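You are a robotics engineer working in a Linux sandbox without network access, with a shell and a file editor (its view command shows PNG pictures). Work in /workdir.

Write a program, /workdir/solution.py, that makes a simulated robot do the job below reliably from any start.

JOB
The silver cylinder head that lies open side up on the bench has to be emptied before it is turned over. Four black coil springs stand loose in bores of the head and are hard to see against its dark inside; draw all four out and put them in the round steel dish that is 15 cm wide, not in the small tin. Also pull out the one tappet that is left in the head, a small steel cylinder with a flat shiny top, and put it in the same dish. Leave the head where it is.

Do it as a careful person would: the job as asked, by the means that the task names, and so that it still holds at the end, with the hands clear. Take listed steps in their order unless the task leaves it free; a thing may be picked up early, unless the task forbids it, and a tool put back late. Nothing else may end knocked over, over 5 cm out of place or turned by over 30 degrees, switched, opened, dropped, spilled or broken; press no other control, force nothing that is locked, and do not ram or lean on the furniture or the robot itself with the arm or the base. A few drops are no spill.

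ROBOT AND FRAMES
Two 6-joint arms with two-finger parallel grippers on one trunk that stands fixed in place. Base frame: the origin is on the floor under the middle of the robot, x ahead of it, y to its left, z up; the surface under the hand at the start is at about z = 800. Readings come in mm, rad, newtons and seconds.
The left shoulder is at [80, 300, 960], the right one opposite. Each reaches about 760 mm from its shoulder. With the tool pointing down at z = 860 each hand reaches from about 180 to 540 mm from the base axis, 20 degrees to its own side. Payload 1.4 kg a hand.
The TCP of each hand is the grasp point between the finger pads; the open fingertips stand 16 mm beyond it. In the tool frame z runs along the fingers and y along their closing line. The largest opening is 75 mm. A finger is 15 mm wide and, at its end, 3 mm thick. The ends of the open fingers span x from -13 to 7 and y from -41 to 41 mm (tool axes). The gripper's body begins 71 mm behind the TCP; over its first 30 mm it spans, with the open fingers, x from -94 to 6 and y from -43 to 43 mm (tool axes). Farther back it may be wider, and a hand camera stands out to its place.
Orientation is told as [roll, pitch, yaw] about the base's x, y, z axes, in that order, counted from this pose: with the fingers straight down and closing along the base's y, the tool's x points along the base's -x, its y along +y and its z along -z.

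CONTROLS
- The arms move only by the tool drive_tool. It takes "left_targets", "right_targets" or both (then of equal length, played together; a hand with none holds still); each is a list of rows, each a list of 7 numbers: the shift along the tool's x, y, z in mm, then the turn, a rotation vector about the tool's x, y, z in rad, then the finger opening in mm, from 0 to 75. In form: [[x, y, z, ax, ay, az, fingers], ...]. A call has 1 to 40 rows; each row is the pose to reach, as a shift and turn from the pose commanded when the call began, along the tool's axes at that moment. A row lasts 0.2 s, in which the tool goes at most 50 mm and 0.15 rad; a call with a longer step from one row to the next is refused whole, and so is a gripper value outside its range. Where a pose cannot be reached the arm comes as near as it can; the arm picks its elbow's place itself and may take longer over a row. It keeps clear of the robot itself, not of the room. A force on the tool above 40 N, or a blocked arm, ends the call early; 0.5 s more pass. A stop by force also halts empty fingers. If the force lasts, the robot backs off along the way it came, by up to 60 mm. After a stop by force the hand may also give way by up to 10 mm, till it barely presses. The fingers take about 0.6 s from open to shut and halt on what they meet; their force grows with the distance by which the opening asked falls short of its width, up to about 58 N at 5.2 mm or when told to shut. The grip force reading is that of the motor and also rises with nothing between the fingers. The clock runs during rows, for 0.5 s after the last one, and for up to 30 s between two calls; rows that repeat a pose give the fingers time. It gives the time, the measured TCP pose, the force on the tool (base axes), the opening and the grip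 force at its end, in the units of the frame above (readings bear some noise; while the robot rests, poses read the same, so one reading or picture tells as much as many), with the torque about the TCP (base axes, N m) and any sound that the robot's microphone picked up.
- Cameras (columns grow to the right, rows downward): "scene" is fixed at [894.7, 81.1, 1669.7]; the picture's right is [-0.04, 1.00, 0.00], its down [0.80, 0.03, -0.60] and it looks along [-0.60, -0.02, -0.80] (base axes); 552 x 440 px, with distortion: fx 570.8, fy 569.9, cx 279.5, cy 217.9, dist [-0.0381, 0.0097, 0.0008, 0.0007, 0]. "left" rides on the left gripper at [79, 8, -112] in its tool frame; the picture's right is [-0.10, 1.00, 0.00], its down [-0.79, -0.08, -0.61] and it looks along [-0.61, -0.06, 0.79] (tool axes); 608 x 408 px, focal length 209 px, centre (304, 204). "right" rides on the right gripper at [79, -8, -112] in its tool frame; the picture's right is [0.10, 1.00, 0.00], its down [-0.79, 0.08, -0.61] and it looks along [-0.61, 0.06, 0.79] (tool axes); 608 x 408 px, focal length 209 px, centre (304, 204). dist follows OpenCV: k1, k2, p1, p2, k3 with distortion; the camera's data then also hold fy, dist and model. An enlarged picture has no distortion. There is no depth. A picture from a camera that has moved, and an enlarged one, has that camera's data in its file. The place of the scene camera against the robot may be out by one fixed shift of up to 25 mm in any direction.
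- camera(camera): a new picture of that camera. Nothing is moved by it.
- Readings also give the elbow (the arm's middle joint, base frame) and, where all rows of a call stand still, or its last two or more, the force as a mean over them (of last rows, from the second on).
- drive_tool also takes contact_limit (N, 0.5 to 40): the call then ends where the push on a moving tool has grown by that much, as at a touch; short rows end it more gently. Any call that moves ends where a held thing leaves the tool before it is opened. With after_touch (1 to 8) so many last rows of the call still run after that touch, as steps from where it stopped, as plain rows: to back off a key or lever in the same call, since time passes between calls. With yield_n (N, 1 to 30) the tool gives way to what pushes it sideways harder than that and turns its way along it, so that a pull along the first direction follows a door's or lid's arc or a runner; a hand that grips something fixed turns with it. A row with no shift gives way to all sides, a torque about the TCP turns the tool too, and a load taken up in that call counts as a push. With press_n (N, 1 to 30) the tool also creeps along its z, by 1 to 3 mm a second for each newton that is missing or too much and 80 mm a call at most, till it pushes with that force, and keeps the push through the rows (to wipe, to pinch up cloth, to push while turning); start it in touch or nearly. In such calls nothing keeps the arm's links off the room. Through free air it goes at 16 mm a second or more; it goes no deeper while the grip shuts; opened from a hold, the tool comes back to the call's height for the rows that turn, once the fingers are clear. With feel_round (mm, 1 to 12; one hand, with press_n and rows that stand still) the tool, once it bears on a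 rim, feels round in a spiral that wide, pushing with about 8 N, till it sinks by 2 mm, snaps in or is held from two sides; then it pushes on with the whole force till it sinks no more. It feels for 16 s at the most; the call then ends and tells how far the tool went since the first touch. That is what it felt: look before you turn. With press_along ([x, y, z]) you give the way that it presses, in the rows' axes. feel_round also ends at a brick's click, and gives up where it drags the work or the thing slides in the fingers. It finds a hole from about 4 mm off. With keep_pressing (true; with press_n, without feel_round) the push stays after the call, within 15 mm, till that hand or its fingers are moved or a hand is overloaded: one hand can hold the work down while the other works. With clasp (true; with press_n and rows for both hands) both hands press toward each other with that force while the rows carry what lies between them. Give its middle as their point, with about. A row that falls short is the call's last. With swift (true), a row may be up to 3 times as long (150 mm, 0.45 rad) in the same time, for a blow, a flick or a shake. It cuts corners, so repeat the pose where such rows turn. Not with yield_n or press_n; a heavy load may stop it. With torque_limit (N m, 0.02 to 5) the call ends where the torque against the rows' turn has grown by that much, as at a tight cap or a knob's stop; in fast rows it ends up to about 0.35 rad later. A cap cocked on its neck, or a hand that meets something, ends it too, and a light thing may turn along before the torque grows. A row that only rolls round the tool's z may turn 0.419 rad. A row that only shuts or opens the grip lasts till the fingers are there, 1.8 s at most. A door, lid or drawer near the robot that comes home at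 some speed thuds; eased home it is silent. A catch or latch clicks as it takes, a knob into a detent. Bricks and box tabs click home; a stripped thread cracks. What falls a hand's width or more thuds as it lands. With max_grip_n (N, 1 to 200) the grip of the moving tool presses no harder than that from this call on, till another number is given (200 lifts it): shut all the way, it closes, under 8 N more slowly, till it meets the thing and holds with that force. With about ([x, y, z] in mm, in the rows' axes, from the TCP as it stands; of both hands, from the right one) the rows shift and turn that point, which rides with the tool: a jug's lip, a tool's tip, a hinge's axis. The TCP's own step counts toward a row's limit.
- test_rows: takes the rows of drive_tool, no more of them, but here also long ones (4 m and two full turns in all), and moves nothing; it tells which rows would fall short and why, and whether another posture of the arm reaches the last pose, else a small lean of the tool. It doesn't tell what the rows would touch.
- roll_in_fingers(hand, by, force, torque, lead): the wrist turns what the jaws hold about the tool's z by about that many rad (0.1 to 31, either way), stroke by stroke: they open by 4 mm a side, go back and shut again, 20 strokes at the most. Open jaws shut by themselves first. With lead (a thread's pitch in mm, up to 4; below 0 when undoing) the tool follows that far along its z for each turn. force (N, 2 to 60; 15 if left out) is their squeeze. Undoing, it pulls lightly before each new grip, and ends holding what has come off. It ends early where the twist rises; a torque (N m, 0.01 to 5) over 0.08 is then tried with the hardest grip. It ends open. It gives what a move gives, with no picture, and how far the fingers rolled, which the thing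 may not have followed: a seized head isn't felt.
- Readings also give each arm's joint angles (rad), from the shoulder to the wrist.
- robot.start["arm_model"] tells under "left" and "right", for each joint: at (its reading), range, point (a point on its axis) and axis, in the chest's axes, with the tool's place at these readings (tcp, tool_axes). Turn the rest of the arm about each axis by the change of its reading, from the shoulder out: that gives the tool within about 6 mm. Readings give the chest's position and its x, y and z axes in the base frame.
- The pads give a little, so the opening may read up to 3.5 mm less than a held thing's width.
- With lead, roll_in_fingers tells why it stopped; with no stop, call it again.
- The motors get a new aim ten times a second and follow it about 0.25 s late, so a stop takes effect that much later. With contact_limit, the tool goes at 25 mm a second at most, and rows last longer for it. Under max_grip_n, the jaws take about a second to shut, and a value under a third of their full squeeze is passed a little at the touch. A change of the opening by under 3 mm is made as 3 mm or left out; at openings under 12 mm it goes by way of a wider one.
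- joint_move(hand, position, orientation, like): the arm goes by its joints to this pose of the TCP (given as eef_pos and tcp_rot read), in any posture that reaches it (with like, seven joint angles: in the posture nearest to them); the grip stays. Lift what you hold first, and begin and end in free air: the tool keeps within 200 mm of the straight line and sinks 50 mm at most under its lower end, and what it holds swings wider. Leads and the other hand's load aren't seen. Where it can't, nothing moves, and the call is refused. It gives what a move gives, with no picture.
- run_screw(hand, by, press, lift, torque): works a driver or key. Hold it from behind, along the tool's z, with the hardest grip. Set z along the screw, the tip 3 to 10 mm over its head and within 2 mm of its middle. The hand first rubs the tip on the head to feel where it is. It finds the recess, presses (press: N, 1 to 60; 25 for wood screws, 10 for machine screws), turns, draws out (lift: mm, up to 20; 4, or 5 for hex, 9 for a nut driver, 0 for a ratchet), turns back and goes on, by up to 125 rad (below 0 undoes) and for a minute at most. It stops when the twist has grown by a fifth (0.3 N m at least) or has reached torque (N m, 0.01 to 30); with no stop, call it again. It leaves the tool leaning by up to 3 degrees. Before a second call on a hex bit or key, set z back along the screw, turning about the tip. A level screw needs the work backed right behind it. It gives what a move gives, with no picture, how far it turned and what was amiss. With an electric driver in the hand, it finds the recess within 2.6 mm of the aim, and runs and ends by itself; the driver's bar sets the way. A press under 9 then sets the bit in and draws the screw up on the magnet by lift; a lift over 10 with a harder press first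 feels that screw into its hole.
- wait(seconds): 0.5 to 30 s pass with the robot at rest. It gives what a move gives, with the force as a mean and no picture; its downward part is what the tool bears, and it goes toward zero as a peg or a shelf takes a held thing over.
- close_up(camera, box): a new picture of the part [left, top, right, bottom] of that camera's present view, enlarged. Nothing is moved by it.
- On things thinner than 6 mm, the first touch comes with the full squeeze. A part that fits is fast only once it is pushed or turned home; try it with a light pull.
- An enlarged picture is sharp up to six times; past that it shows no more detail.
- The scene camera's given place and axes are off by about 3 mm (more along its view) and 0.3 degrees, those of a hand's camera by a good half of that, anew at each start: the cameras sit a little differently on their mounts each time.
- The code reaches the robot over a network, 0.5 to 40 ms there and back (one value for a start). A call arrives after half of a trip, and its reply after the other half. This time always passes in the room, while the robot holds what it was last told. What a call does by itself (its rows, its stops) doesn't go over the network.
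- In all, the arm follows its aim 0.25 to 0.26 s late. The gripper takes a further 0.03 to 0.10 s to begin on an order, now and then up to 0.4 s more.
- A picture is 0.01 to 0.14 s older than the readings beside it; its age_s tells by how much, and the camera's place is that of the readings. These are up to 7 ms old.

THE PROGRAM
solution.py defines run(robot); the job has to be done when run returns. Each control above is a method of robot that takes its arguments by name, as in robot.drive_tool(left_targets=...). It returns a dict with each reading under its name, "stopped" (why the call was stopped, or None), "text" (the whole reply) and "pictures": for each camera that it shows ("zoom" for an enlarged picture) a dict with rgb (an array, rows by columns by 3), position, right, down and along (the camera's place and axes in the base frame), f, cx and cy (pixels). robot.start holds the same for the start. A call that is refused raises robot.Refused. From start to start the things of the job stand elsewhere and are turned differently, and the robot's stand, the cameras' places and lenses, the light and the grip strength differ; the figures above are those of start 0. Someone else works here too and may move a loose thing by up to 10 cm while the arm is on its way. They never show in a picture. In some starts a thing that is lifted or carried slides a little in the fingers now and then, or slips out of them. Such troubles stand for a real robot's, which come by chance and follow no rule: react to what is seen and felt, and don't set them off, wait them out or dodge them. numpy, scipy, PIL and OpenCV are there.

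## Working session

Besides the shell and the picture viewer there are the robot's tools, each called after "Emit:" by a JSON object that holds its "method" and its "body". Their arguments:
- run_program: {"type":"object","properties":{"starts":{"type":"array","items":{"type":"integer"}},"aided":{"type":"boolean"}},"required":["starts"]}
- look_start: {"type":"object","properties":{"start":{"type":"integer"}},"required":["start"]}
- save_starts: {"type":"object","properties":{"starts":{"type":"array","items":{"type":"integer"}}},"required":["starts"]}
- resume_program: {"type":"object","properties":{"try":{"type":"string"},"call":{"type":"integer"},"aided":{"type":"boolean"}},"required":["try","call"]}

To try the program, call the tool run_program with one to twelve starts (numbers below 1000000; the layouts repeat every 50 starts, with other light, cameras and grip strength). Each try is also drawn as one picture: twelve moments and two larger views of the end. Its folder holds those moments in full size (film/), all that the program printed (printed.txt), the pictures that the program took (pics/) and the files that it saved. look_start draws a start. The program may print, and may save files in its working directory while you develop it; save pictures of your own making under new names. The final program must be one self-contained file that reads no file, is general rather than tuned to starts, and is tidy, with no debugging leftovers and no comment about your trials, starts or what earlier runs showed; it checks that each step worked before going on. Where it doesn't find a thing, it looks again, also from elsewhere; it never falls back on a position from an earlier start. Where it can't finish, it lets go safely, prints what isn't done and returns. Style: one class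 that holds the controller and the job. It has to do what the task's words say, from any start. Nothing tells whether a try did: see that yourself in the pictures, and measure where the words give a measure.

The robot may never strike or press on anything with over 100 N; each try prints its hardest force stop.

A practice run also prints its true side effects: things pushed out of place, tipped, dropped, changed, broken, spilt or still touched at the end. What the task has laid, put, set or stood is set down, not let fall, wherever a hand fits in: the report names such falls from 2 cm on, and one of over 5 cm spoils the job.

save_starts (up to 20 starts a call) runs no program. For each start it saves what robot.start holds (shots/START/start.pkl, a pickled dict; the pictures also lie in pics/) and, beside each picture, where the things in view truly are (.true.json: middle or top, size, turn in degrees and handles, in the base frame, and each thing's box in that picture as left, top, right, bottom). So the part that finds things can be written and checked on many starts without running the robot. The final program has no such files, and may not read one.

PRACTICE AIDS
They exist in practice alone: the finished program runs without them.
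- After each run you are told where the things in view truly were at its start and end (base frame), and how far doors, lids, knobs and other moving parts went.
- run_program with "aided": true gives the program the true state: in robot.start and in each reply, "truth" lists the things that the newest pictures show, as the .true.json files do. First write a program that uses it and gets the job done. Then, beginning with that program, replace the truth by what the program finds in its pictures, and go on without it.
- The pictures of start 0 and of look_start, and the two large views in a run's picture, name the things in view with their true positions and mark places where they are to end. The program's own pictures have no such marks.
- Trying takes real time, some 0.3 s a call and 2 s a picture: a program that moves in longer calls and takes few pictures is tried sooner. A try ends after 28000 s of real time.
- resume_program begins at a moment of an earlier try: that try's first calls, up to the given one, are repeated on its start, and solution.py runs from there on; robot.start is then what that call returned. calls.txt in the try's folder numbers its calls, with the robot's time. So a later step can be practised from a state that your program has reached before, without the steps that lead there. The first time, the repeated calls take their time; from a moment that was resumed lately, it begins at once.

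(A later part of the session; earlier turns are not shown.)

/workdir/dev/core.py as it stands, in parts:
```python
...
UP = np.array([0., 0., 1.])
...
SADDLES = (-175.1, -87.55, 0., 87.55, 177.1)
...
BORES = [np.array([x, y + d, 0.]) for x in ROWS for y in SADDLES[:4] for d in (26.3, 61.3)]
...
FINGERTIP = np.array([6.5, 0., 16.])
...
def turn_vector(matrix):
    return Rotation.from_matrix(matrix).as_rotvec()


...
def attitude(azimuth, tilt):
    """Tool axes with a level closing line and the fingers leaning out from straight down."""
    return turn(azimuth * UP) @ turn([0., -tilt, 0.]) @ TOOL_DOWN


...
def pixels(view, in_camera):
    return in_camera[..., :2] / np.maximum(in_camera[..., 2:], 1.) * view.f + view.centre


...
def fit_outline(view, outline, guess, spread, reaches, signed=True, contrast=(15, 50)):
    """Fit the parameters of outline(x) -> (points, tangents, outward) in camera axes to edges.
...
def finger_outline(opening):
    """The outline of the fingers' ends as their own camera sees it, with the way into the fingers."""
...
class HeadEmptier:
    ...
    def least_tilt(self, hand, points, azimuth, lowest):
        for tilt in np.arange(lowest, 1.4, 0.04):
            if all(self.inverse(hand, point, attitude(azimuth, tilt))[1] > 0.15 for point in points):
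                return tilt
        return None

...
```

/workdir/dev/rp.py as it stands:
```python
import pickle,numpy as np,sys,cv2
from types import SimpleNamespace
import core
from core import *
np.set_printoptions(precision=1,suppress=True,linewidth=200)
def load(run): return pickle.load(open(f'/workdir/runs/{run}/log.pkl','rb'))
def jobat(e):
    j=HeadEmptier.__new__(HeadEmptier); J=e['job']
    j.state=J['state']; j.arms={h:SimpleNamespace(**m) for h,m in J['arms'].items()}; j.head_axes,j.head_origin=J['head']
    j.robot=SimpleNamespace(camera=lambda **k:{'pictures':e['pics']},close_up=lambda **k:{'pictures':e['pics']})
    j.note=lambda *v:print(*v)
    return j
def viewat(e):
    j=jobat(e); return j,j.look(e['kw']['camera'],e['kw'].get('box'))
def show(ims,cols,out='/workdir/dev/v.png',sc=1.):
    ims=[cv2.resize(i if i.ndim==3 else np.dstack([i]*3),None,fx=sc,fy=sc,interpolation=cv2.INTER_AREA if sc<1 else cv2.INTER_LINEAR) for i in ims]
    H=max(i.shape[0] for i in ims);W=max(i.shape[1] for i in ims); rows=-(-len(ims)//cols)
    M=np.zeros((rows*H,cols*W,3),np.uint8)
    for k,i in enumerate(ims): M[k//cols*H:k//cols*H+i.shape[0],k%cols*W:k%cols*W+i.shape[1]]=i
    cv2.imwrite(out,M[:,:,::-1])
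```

View /workdir/dev/v.png

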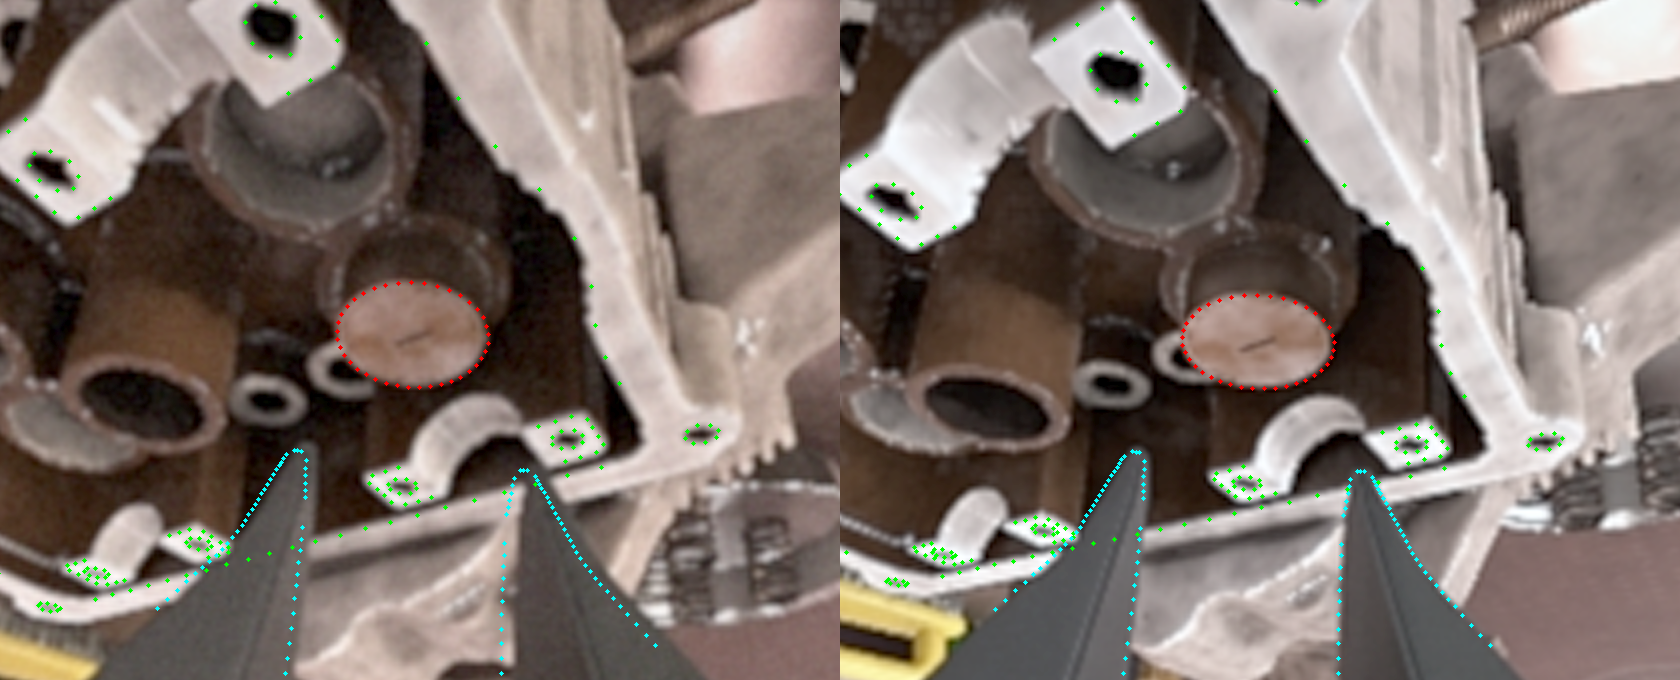

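```bash
cd /workdir/dev; grep -h mount ../runs/012_start*/notes.txt; cat > clr2.py <<'E'
from rp import *
from scipy.spatial import cKDTree
r=SimpleNamespace(start=pickle.load(open('../shots/0/start.pkl','rb'))); j=HeadEmptier(r)
O=[]
wall=[(-33.2, 6), (-33.2, 21), (-37.8, 38), (-37.8, 49.5), (-33.2, 66), (-33.2, 81.5)]
for y in np.arange(-90,190,1.):
    x=np.interp(y%87.55,[w[1] for w in wall],[w[0] for w in wall])
    O+=[(x-d,y,0) for d in range(0,12)]+[(x,y,-z) for z in range(0,20)]
for y in SADDLES[1:]:
    for x in np.arange(-24.5,24.6,1):
        top=-np.sqrt(max(0,12.5**2-x*x))
        O+=[(x,y+d,top) for d in np.arange(-6.8,6.9,0.97)]+[(x,y+d,z) for d in(-6.8,6.8) for z in np.arange(top,-24,-1)]
for y in(131,43.7,-43.7):
    O+=[(48.4+14.7*np.cos(a),y+14.7*np.sin(a),z) for a in np.arange(0,6.28,.07) for z in range(-24,0)]
T=cKDTree(np.array(O))
def fing(op):
    P=[]
    for z in np.arange(16,-30,-1.):
        xl=np.interp(-z,[-16,-14,-6,6,18,30],[-4.5,-6.5,-15.9,-26.2,-35.8,-45.5]); th=np.interp(-z,[-16,-4,8,20,28],[3,5,7,11.5,14.8])
        for x in np.linspace(xl,6.5,12): P+=[(x,s*(op/2+t),z) for s in(1,-1) for t in(0,th)]
    return np.array(P)
def clearance(az,t,op,back,draw=9.5,k=7,top=-11):
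    A=attitude(az,t); g=BORES[k]+(top-draw)*UP-back*np.array([np.cos(az),np.sin(az),0])
    return min(T.query(g+h*UP+(fing(op)-FINGERTIP)@A.T)[0].min() for h in(0,5,10,15))
for t in(.45,.6,.7,.8,.9,1.): print(t,[round(clearance(az,t,35,2),1) for az in(.95,1.05,1.15,1.25,1.35,1.45)])
for hx in(483,533,583):
  for hy in(-120,-170,-270):
    g=np.array([hx,hy+149,909.5]); print(hx,hy,[np.round(j.least_tilt('right',[g+15*UP,g+62*UP],az,0.45) or 0,2).item() for az in(.95,1.05,1.15,1.25,1.35,1.45)])
print('springs')
for k in(4,5,6):
  for t in(.45,.8): print(k,t,[round(clearance(az,t,31,1.5,14,k,8),1) for az in(0,.15,.3,.5)])
E
python3 clr2.py | sed 's/np.float64//g'
```

```text
3 t=8.3 mount right [-0.3 -0.3  4.8] 0.58
5 t=11.4 mount right [ 0.1 -0.9  5.1] 0.65
8 t=19.7 mount left [0.2 2.6 3.6] 0.82
3 t=8.1 mount right [-1.9 -0.5  2.6] 0.48
5 t=11.3 mount right [-2.1 -0.1  3.7] 0.53
7 t=16.3 mount right [-2.2 -0.3  2.9] 0.41
10 t=24.7 mount left [ 1.36 -0.83 -0.74] 0.72
3 t=8.1 mount right [-0.5 -2.3  0.3] 0.54
5 t=11.3 mount right [-1.1 -2.2 -0.1] 0.72
8 t=19.7 mount left [-0.1 -1.5  4.7] 0.86
3 t=8.3 mount right [-2.7  1.3  4.2] 0.61
6 t=16.7 mount left [ 0.4  0.7 -3.2] 0.67
3 t=8.3 mount right [-0.6  0.5  2.5] 0.61
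6 t=16.6 mount left [2.6 1.7 1. ] 0.78
3 t=8.3 mount right [1.1 0.6 2.5] 0.71
6 t=16.6 mount left [-1.8  0.4  2.1] 0.75
0.45 [(0.4), (0.4), (0.3), (1.0), (2.5), (4.4)]
0.6 [(0.7), (1.1), (2.6), (4.2), (6.0), (8.0)]
0.7 [(1.9), (3.1), (4.4), (6.0), (7.2), (8.7)]
0.8 [(0.5), (1.5), (3.0), (4.1), (5.5), (7.0)]
0.9 [(0.5), (0.4), (0.8), (1.9), (3.3), (4.3)]
1.0 [(0.2), (0.2), (0.3), (0.2), (0.4), (1.4)]
483 -120 [0.53, 0.53, 0.53, 0.57, 0.61, 0.65]
483 -170 [0.45, 0.45, 0.45, 0.45, 0.49, 0.49]
483 -270 [0.45, 0.45, 0.45, 0.45, 0.45, 0.45]
533 -120 [0.69, 0.69, 0.73, 0.77, 0.81, 0.89]
533 -170 [0.57, 0.61, 0.65, 0.65, 0.73, 0.77]
533 -270 [0.45, 0.45, 0.49, 0.53, 0.57, 0.65]
583 -120 [0.85, 0.89, 0.93, 0.97, 1.05, 1.13]
583 -170 [0.77, 0.81, 0.85, 0.89, 0.97, 1.09]
583 -270 [0.65, 0.69, 0.73, 0.81, 0.89, 1.05]
springs
4 0.45 [(3.5), (2.6), (3.5), (3.8)]
4 0.8 [(3.4), (4.6), (4.1), (3.8)]
5 0.45 [(3.5), (4.7), (3.0), (3.7)]
5 0.8 [(3.4), (1.6), (2.6), (3.8)]
6 0.45 [(3.5), (2.6), (3.5), (3.8)]
6 0.8 [(3.4), (4.6), (4.1), (3.8)]
```

```bash
cd /workdir/dev; python3 - <<'E'
from rp import *
ims=[]
for run,idx in(('012_start2',[0,1]),('012_start11',[0,1,2,3])):
  Z=[e for e in load(run) if e['call']=='close_up']
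  for k in idx:
    e=Z[k]; j,v=viewat(e); h=e['kw']['camera']
    points,tangent,inward=finger_outline(j.state[h+'_opening']); place,axes=v.in_tool
    out=lambda x:((points-place-x)@axes,tangent@axes,inward@axes)
    x,_,sh=fit_outline(v,out,np.zeros(3),[4.]*3,(24,16,10,6,4,3,2.5))
    im=(255*(v.rgb/255.)**0.7).astype(np.uint8)
    for q in pixels(v,out(x)[0]): cv2.circle(im,tuple(np.round(q).astype(int)),1,(0,255,255),-1)
    ims.append(im); print(h,x,sh)
show(ims,3)
E
```

```text
right [-2.7  1.3  4.2] 0.6131754680196247
left [ 0.4  0.7 -3.2] 0.6730395610719061
right [-1.9 -0.5  2.6] 0.47695608203067225
right [-2.1 -0.1  3.7] 0.5303766487201815
right [-2.2 -0.3  2.9] 0.41220333071077253
left [ 1.4 -0.8 -0.7] 0.7176903898383566
```

View /workdir/dev/v.png

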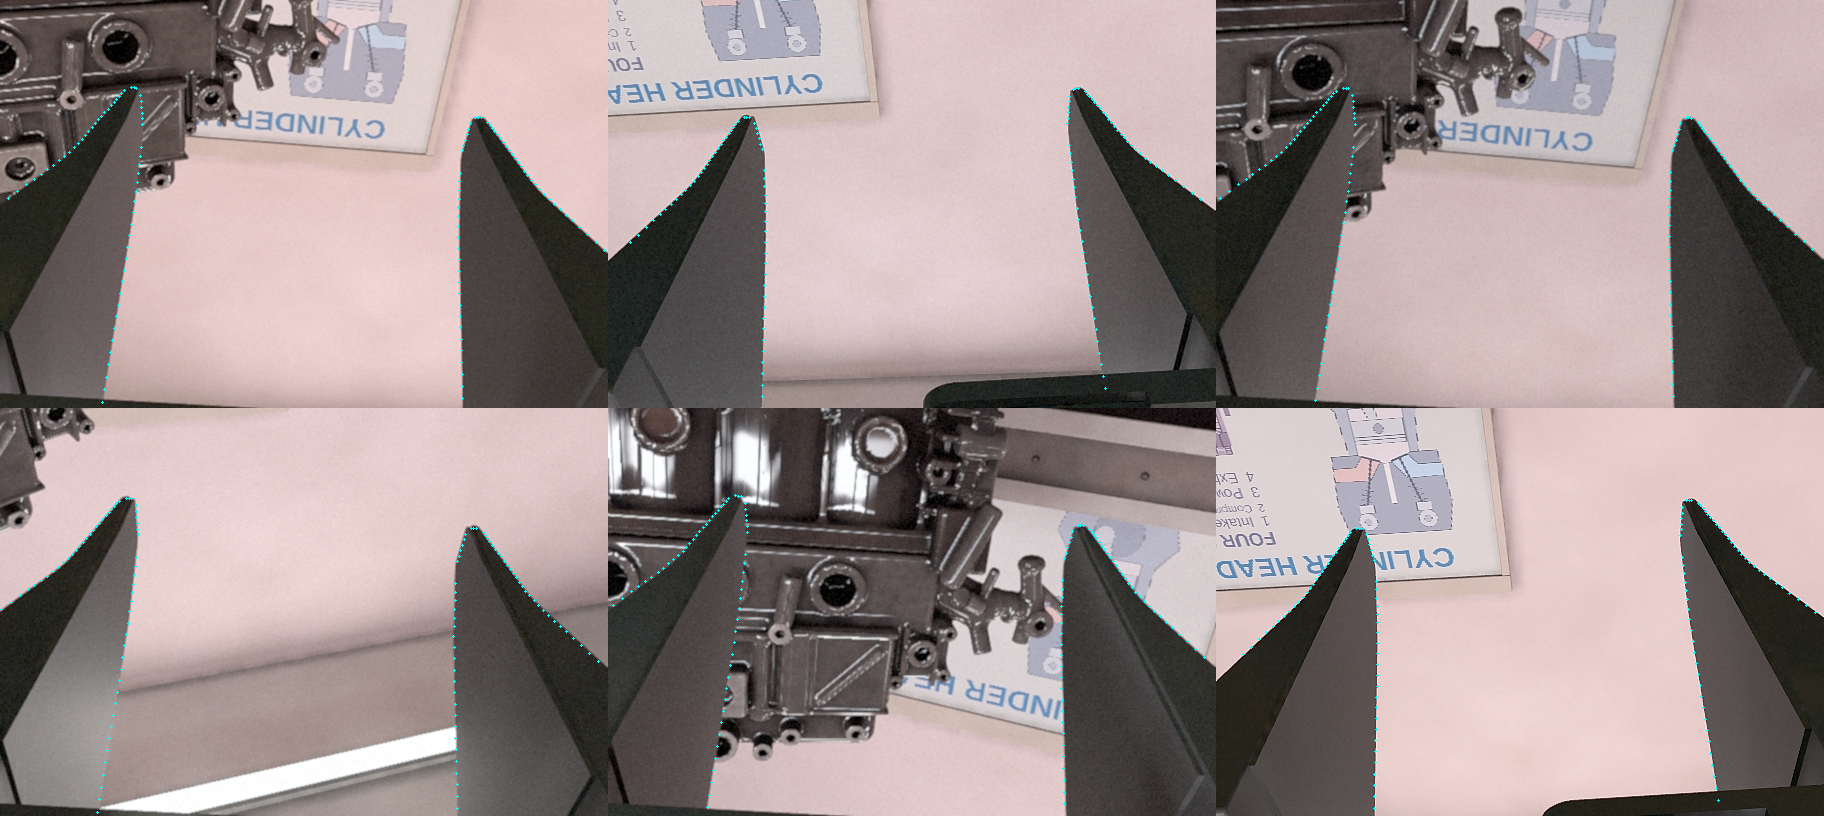

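```bash
cd /workdir/dev; python3 - <<'E'
from rp import *
for run in('012_start2','012_start3','012_start6','012_start16','012_start1'):
  line=''
  for e in load(run):
    if e['call']=='camera' and e['kw']['camera']=='right' and e['job']['state']['right_opening']>28:
        j,v=viewat(e); op=j.state['right_opening']
        points,tangent,inward=finger_outline(op); place,axes=v.in_tool; sg=np.sign(points[:,1:2])
        out=lambda x:((points-place+[0,1,0]*(x[0]+sg*x[1]))@axes,tangent@axes,inward@axes)
        x,_,sh=fit_outline(v,out,np.zeros(2),[3.,1],(5,3,2,1.5),False,(6,25))
        line+=' %d:%.0f(%.1f %.1f)'%(e['n'],op,x[0],x[1])
  print(run,line)
E
```

```text
012_start2  8:75(0.0 0.7) 11:31(0.5 0.3) 14:31(0.3 0.9) 16:31(0.5 0.9) 54:45(0.5 0.3) 57:31(0.7 0.4) 60:31(0.7 0.8) 62:31(0.7 0.8) 105:45(0.3 0.3) 108:31(0.3 0.4) 111:31(0.4 0.5) 113:31(0.5 0.6) 157:45(0.4 0.3) 160:31(0.8 0.6) 163:31(-0.0 0.5) 165:31(0.2 0.7) 199:45(0.6 0.2) 202:36(1.6 0.2) 205:36(1.4 0.5) 207:36(1.7 0.5)
012_start3  8:75(0.2 0.1) 11:31(0.4 0.2) 14:31(0.5 0.6) 16:31(0.5 0.6) 50:45(0.2 0.4) 53:31(0.4 0.4) 56:31(0.8 0.7) 58:31(0.4 0.6) 92:45(0.8 0.3) 95:31(0.6 0.3) 98:31(0.6 0.5) 100:31(0.4 0.5) 136:45(0.4 0.3) 139:31(0.4 0.3) 142:31(0.5 0.6) 144:31(0.4 0.8) 179:45(0.3 0.2) 182:36(0.6 -0.0) 185:36(0.3 -0.1) 187:36(0.3 -0.1)
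012_start6  8:75(0.5 0.4) 11:31(0.7 0.3) 14:31(0.7 0.3) 16:31(0.8 0.3) 50:45(0.5 0.3) 53:31(0.7 0.2) 56:31(1.1 0.3) 58:31(0.6 0.1) 92:45(0.7 0.3) 95:31(0.7 0.1) 98:31(0.5 0.6) 100:31(0.5 0.6) 135:45(0.6 0.0) 138:31(0.5 0.3) 141:31(0.6 0.9) 143:31(0.3 0.7) 177:45(0.3 0.4) 180:36(1.1 0.1) 183:36(0.8 0.2) 185:36(1.1 0.1)
012_start16  11:75(0.0 -0.5) 14:31(0.1 -0.6) 17:31(-0.2 -0.4) 19:31(0.2 -0.3) 54:45(-0.2 -0.4) 57:31(-0.3 -0.5) 60:31(0.0 -0.6) 62:31(0.0 -0.7) 96:45(0.5 -0.5) 99:31(0.3 -0.2) 102:31(0.2 -0.5) 104:31(0.4 -0.2) 139:45(-0.2 -0.3) 142:31(0.3 -0.3) 145:31(-0.2 -0.7) 147:31(-0.1 -0.6) 182:45(-0.0 -0.3) 185:36(-0.7 -0.4) 188:36(-0.7 -0.5) 190:36(-0.6 -0.6)
012_start1  11:75(-0.2 0.1) 14:31(-0.0 0.6) 17:31(-0.0 0.2) 19:31(0.8 0.6) 53:45(-0.4 0.5) 56:31(-0.1 0.4) 59:31(0.2 1.0) 61:31(0.2 1.0) 95:45(-0.3 0.6) 98:31(0.5 0.4) 101:31(0.4 1.2) 103:31(0.0 1.0) 138:45(-0.3 0.4) 141:31(-0.4 0.7) 144:31(0.1 1.2) 146:31(0.1 1.2) 180:45(-0.7 0.6) 183:36(0.9 0.1) 186:36(0.7 0.2) 188:36(0.7 0.2)
```

```bash
cd /workdir/dev; python3 - <<'E'
from rp import *
np.set_printoptions(precision=2)
for run in('012_start2','012_start16'):
  first=None
  for e in load(run):
    if e['call'] in('camera','close_up') and e['kw']['camera']=='right' and (e['call']=='camera' or e['n']<8):
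        j,v=viewat(e); p=v.in_tool[0]-j.arms['right'].mount
        first=first or (p,v.in_tool[1])
        if e['n']<20 or e['n']>160: print(run,e['n'],j.state['right_opening'],p,np.degrees(turn_vector(v.in_tool[1]@first[1].T)), e['pics'][list(e['pics'])[0]].get('age_s'), np.array(e['reply'].get('right_eef_pos',[0,0,0]))-j.state['right_eef_pos'])
E
```

```text
012_start2 3 74.9 [  79.38   -9.17 -113.04] [0. 0. 0.] 0.028 [ -431.5   259.5 -1099.9]
012_start2 8 74.9 [  79.95   -9.   -112.08] [-0.07 -0.03 -0.06] 0.032 [ -472.2   202.  -1061.8]
012_start2 11 31.3 [  80.12   -8.83 -112.19] [-0.08 -0.08 -0.  ] 0.022 [ -517.9   109.9 -1019.1]
012_start2 14 31.3 [  80.14   -9.06 -112.19] [-0.01 -0.03 -0.01] 0.018 [-532.3  101.9 -975.3]
012_start2 16 31.3 [  80.33   -8.81 -112.38] [-0.02 -0.04  0.05] 0.034 [-529.2  102.6 -966.6]
012_start2 163 31.0 [  80.13   -9.21 -112.32] [-0.04 -0.08 -0.04] 0.021 [-530.7  246.9 -973. ]
012_start2 165 31.0 [  80.22   -9.2  -112.37] [-0.04 -0.07 -0.04] 0.04 [-530.7  246.9 -973. ]
012_start2 184 21.6 [  78.79   -8.65 -113.66] [-0.04  0.01 -0.06] 0.034 [ -471.4    21.  -1203.5]
012_start2 199 44.6 [  80.     -8.74 -112.28] [-0.13  0.04  0.06] 0.025 [ -474.3   200.2 -1058.1]
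012_start2 202 36.4 [  80.     -7.95 -112.93] [-0.05 -0.04 -0.12] 0.038 [ -526.9    83.3 -1011.2]
012_start2 205 36.4 [  80.73   -7.83 -112.8 ] [-0.04 -0.   -0.05] 0.042 [-529.9   66.  -974.9]
012_start2 207 36.4 [  80.25   -7.67 -112.51] [-0.09  0.03 -0.05] 0.024 [-529.9   68.2 -967. ]
012_start16 3 75.0 [  79.54   -6.3  -112.04] [0. 0. 0.] 0.033 [ -431.    259.8 -1098.9]
012_start16 5 75.0 [  80.02   -6.57 -111.66] [-0.09  0.09  0.02] 0.034 [ -429.8   260.1 -1102.9]
012_start16 11 75.0 [  78.12   -6.62 -111.08] [ 0.02  0.09 -0.07] 0.047 [ -422.4   100.6 -1062.1]
012_start16 14 31.4 [  78.07   -6.31 -111.47] [ 0.01  0.13 -0.06] 0.032 [-462.3   21.9 -992.2]
012_start16 17 31.4 [  78.42   -6.43 -111.57] [ 0.07  0.09 -0.01] 0.025 [-480.1   11.6 -973.9]
012_start16 19 31.4 [  78.31   -6.29 -111.37] [0.01 0.09 0.  ] 0.036 [-481.7   11.9 -974.1]
012_start16 167 22.6 [  78.78   -7.5  -110.5 ] [0.15 0.04 0.03] 0.032 [ -498.6    25.5 -1180.2]
012_start16 182 44.6 [  78.03   -6.36 -111.24] [ 0.03  0.04 -0.02] 0.032 [ -426.9   102.4 -1049.9]
012_start16 185 35.7 [  77.8    -6.98 -110.81] [0.1  0.08 0.02] 0.042 [ -477.4    -8.  -1003.2]
012_start16 188 35.7 [  77.71   -7.34 -111.03] [ 0.03  0.14 -0.02] 0.029 [-482.4  -24.1 -964.7]
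012_start16 190 35.7 [  77.72   -7.43 -110.81] [-0.03  0.07 -0.01] 0.056 [-482.9  -24.3 -965.6]
012_start16 220 26.4 [  78.7    -7.78 -110.43] [0.11 0.05 0.02] 0.044 [ -489.9    12.5 -1173.5]
```

```bash
cd /workdir/dev; python3 - <<'E'
from rp import *
ims=[]
for run,idx in(('012_start2',[0,2,4]),('012_start6',[0,3,4]),('012_start11',[0,1,4])):
  Z=[e for e in load(run) if e['call']=='close_up' and e['kw']['camera']=='right' and e['kw']['box'][2]-e['kw']['box'][0]>300]
  for k in idx: ims.append(np.asarray(Z[k]['pics']['zoom']['rgb']))
show(ims,3)
E
```

```text
(no output)
```

View /workdir/dev/v.png

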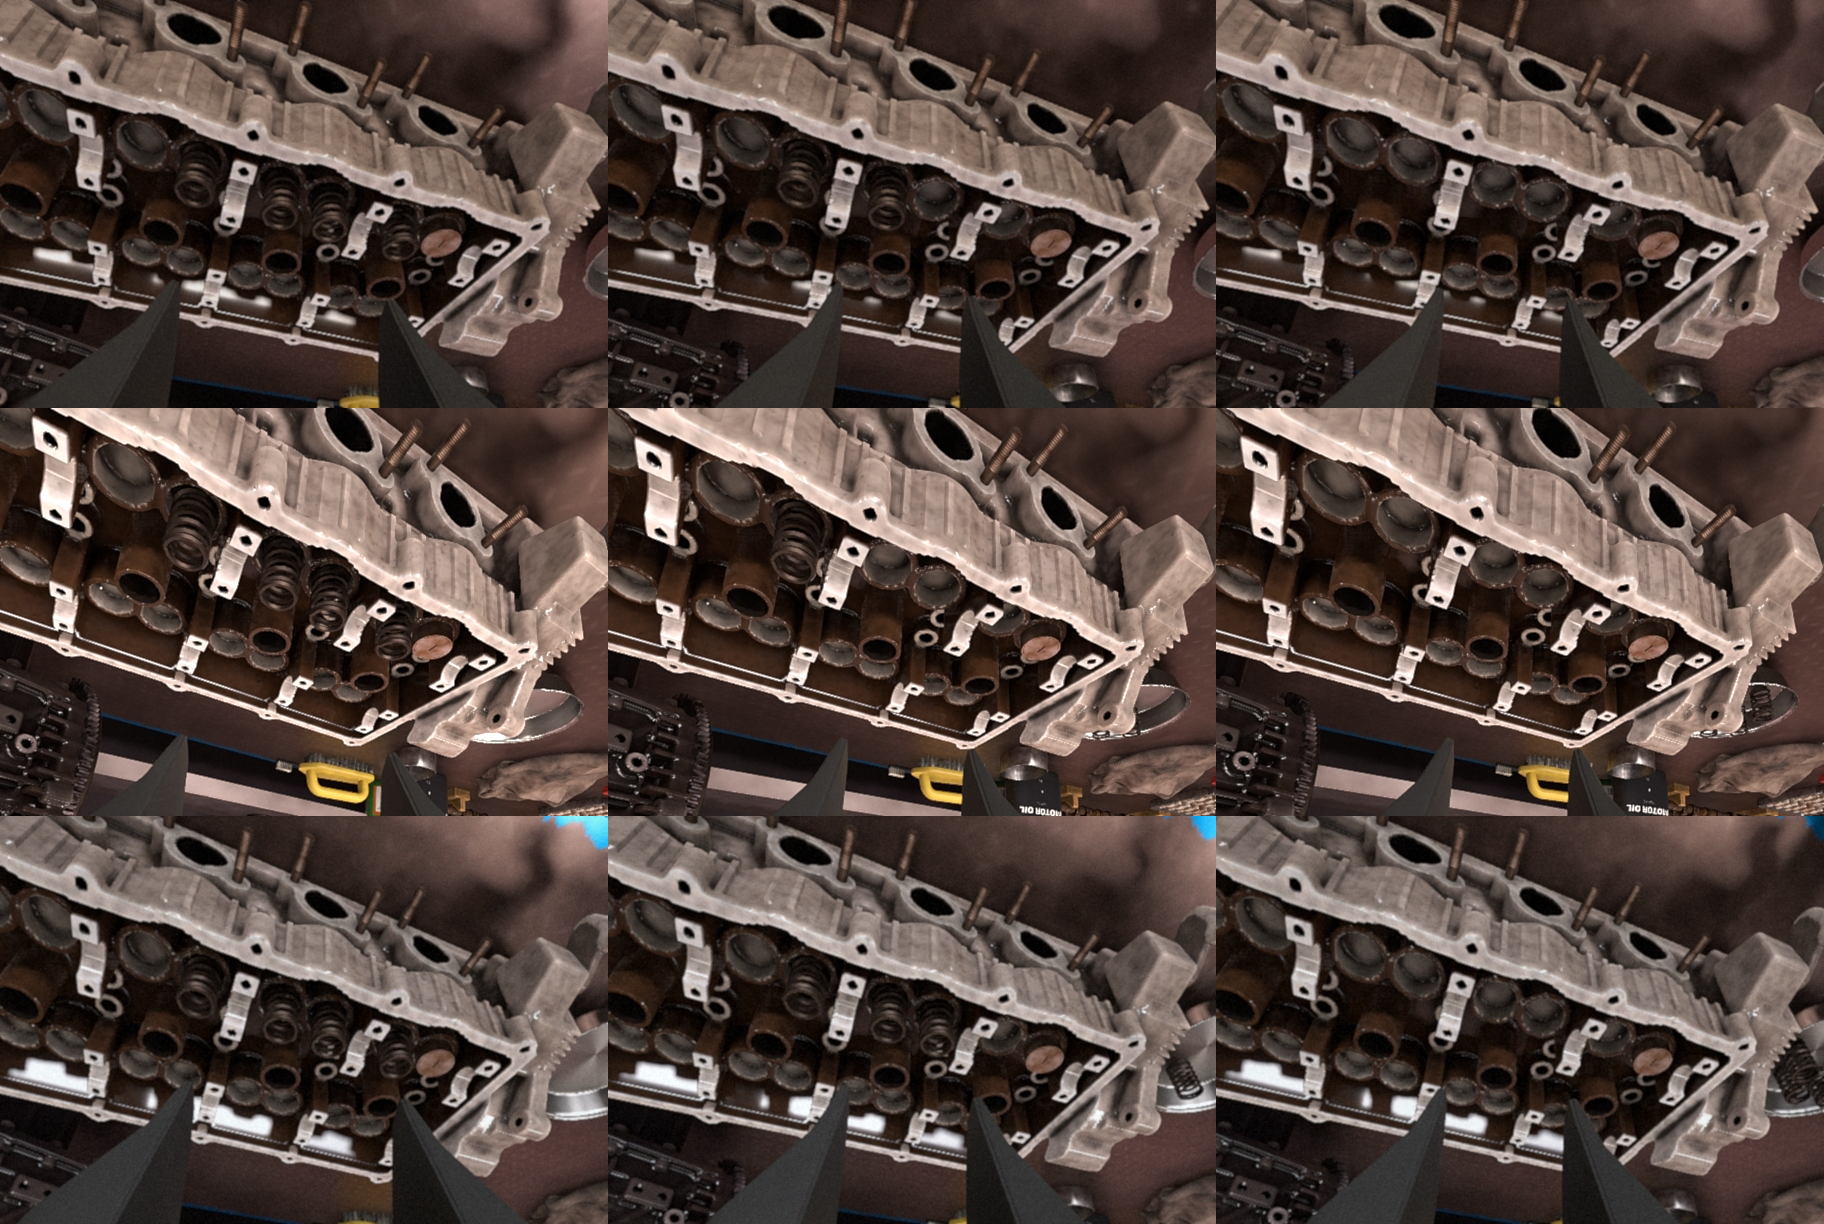

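```bash
cd /workdir/dev; python3 - <<'E'
from rp import *
ims=[]
for run,idx in(('012_start2',[0,1,10]),('012_start6',[0,13,14]),('012_start11',[0,7,14]),('011_start23',[0,10,14])):
  Z=[e for e in load(run) if e['call']=='camera' and e['kw']['camera']=='left']
  for k in idx: ims.append(np.asarray(Z[k]['pics']['left']['rgb'])[:260])
show(ims,3)
E
```

```text
(no output)
```

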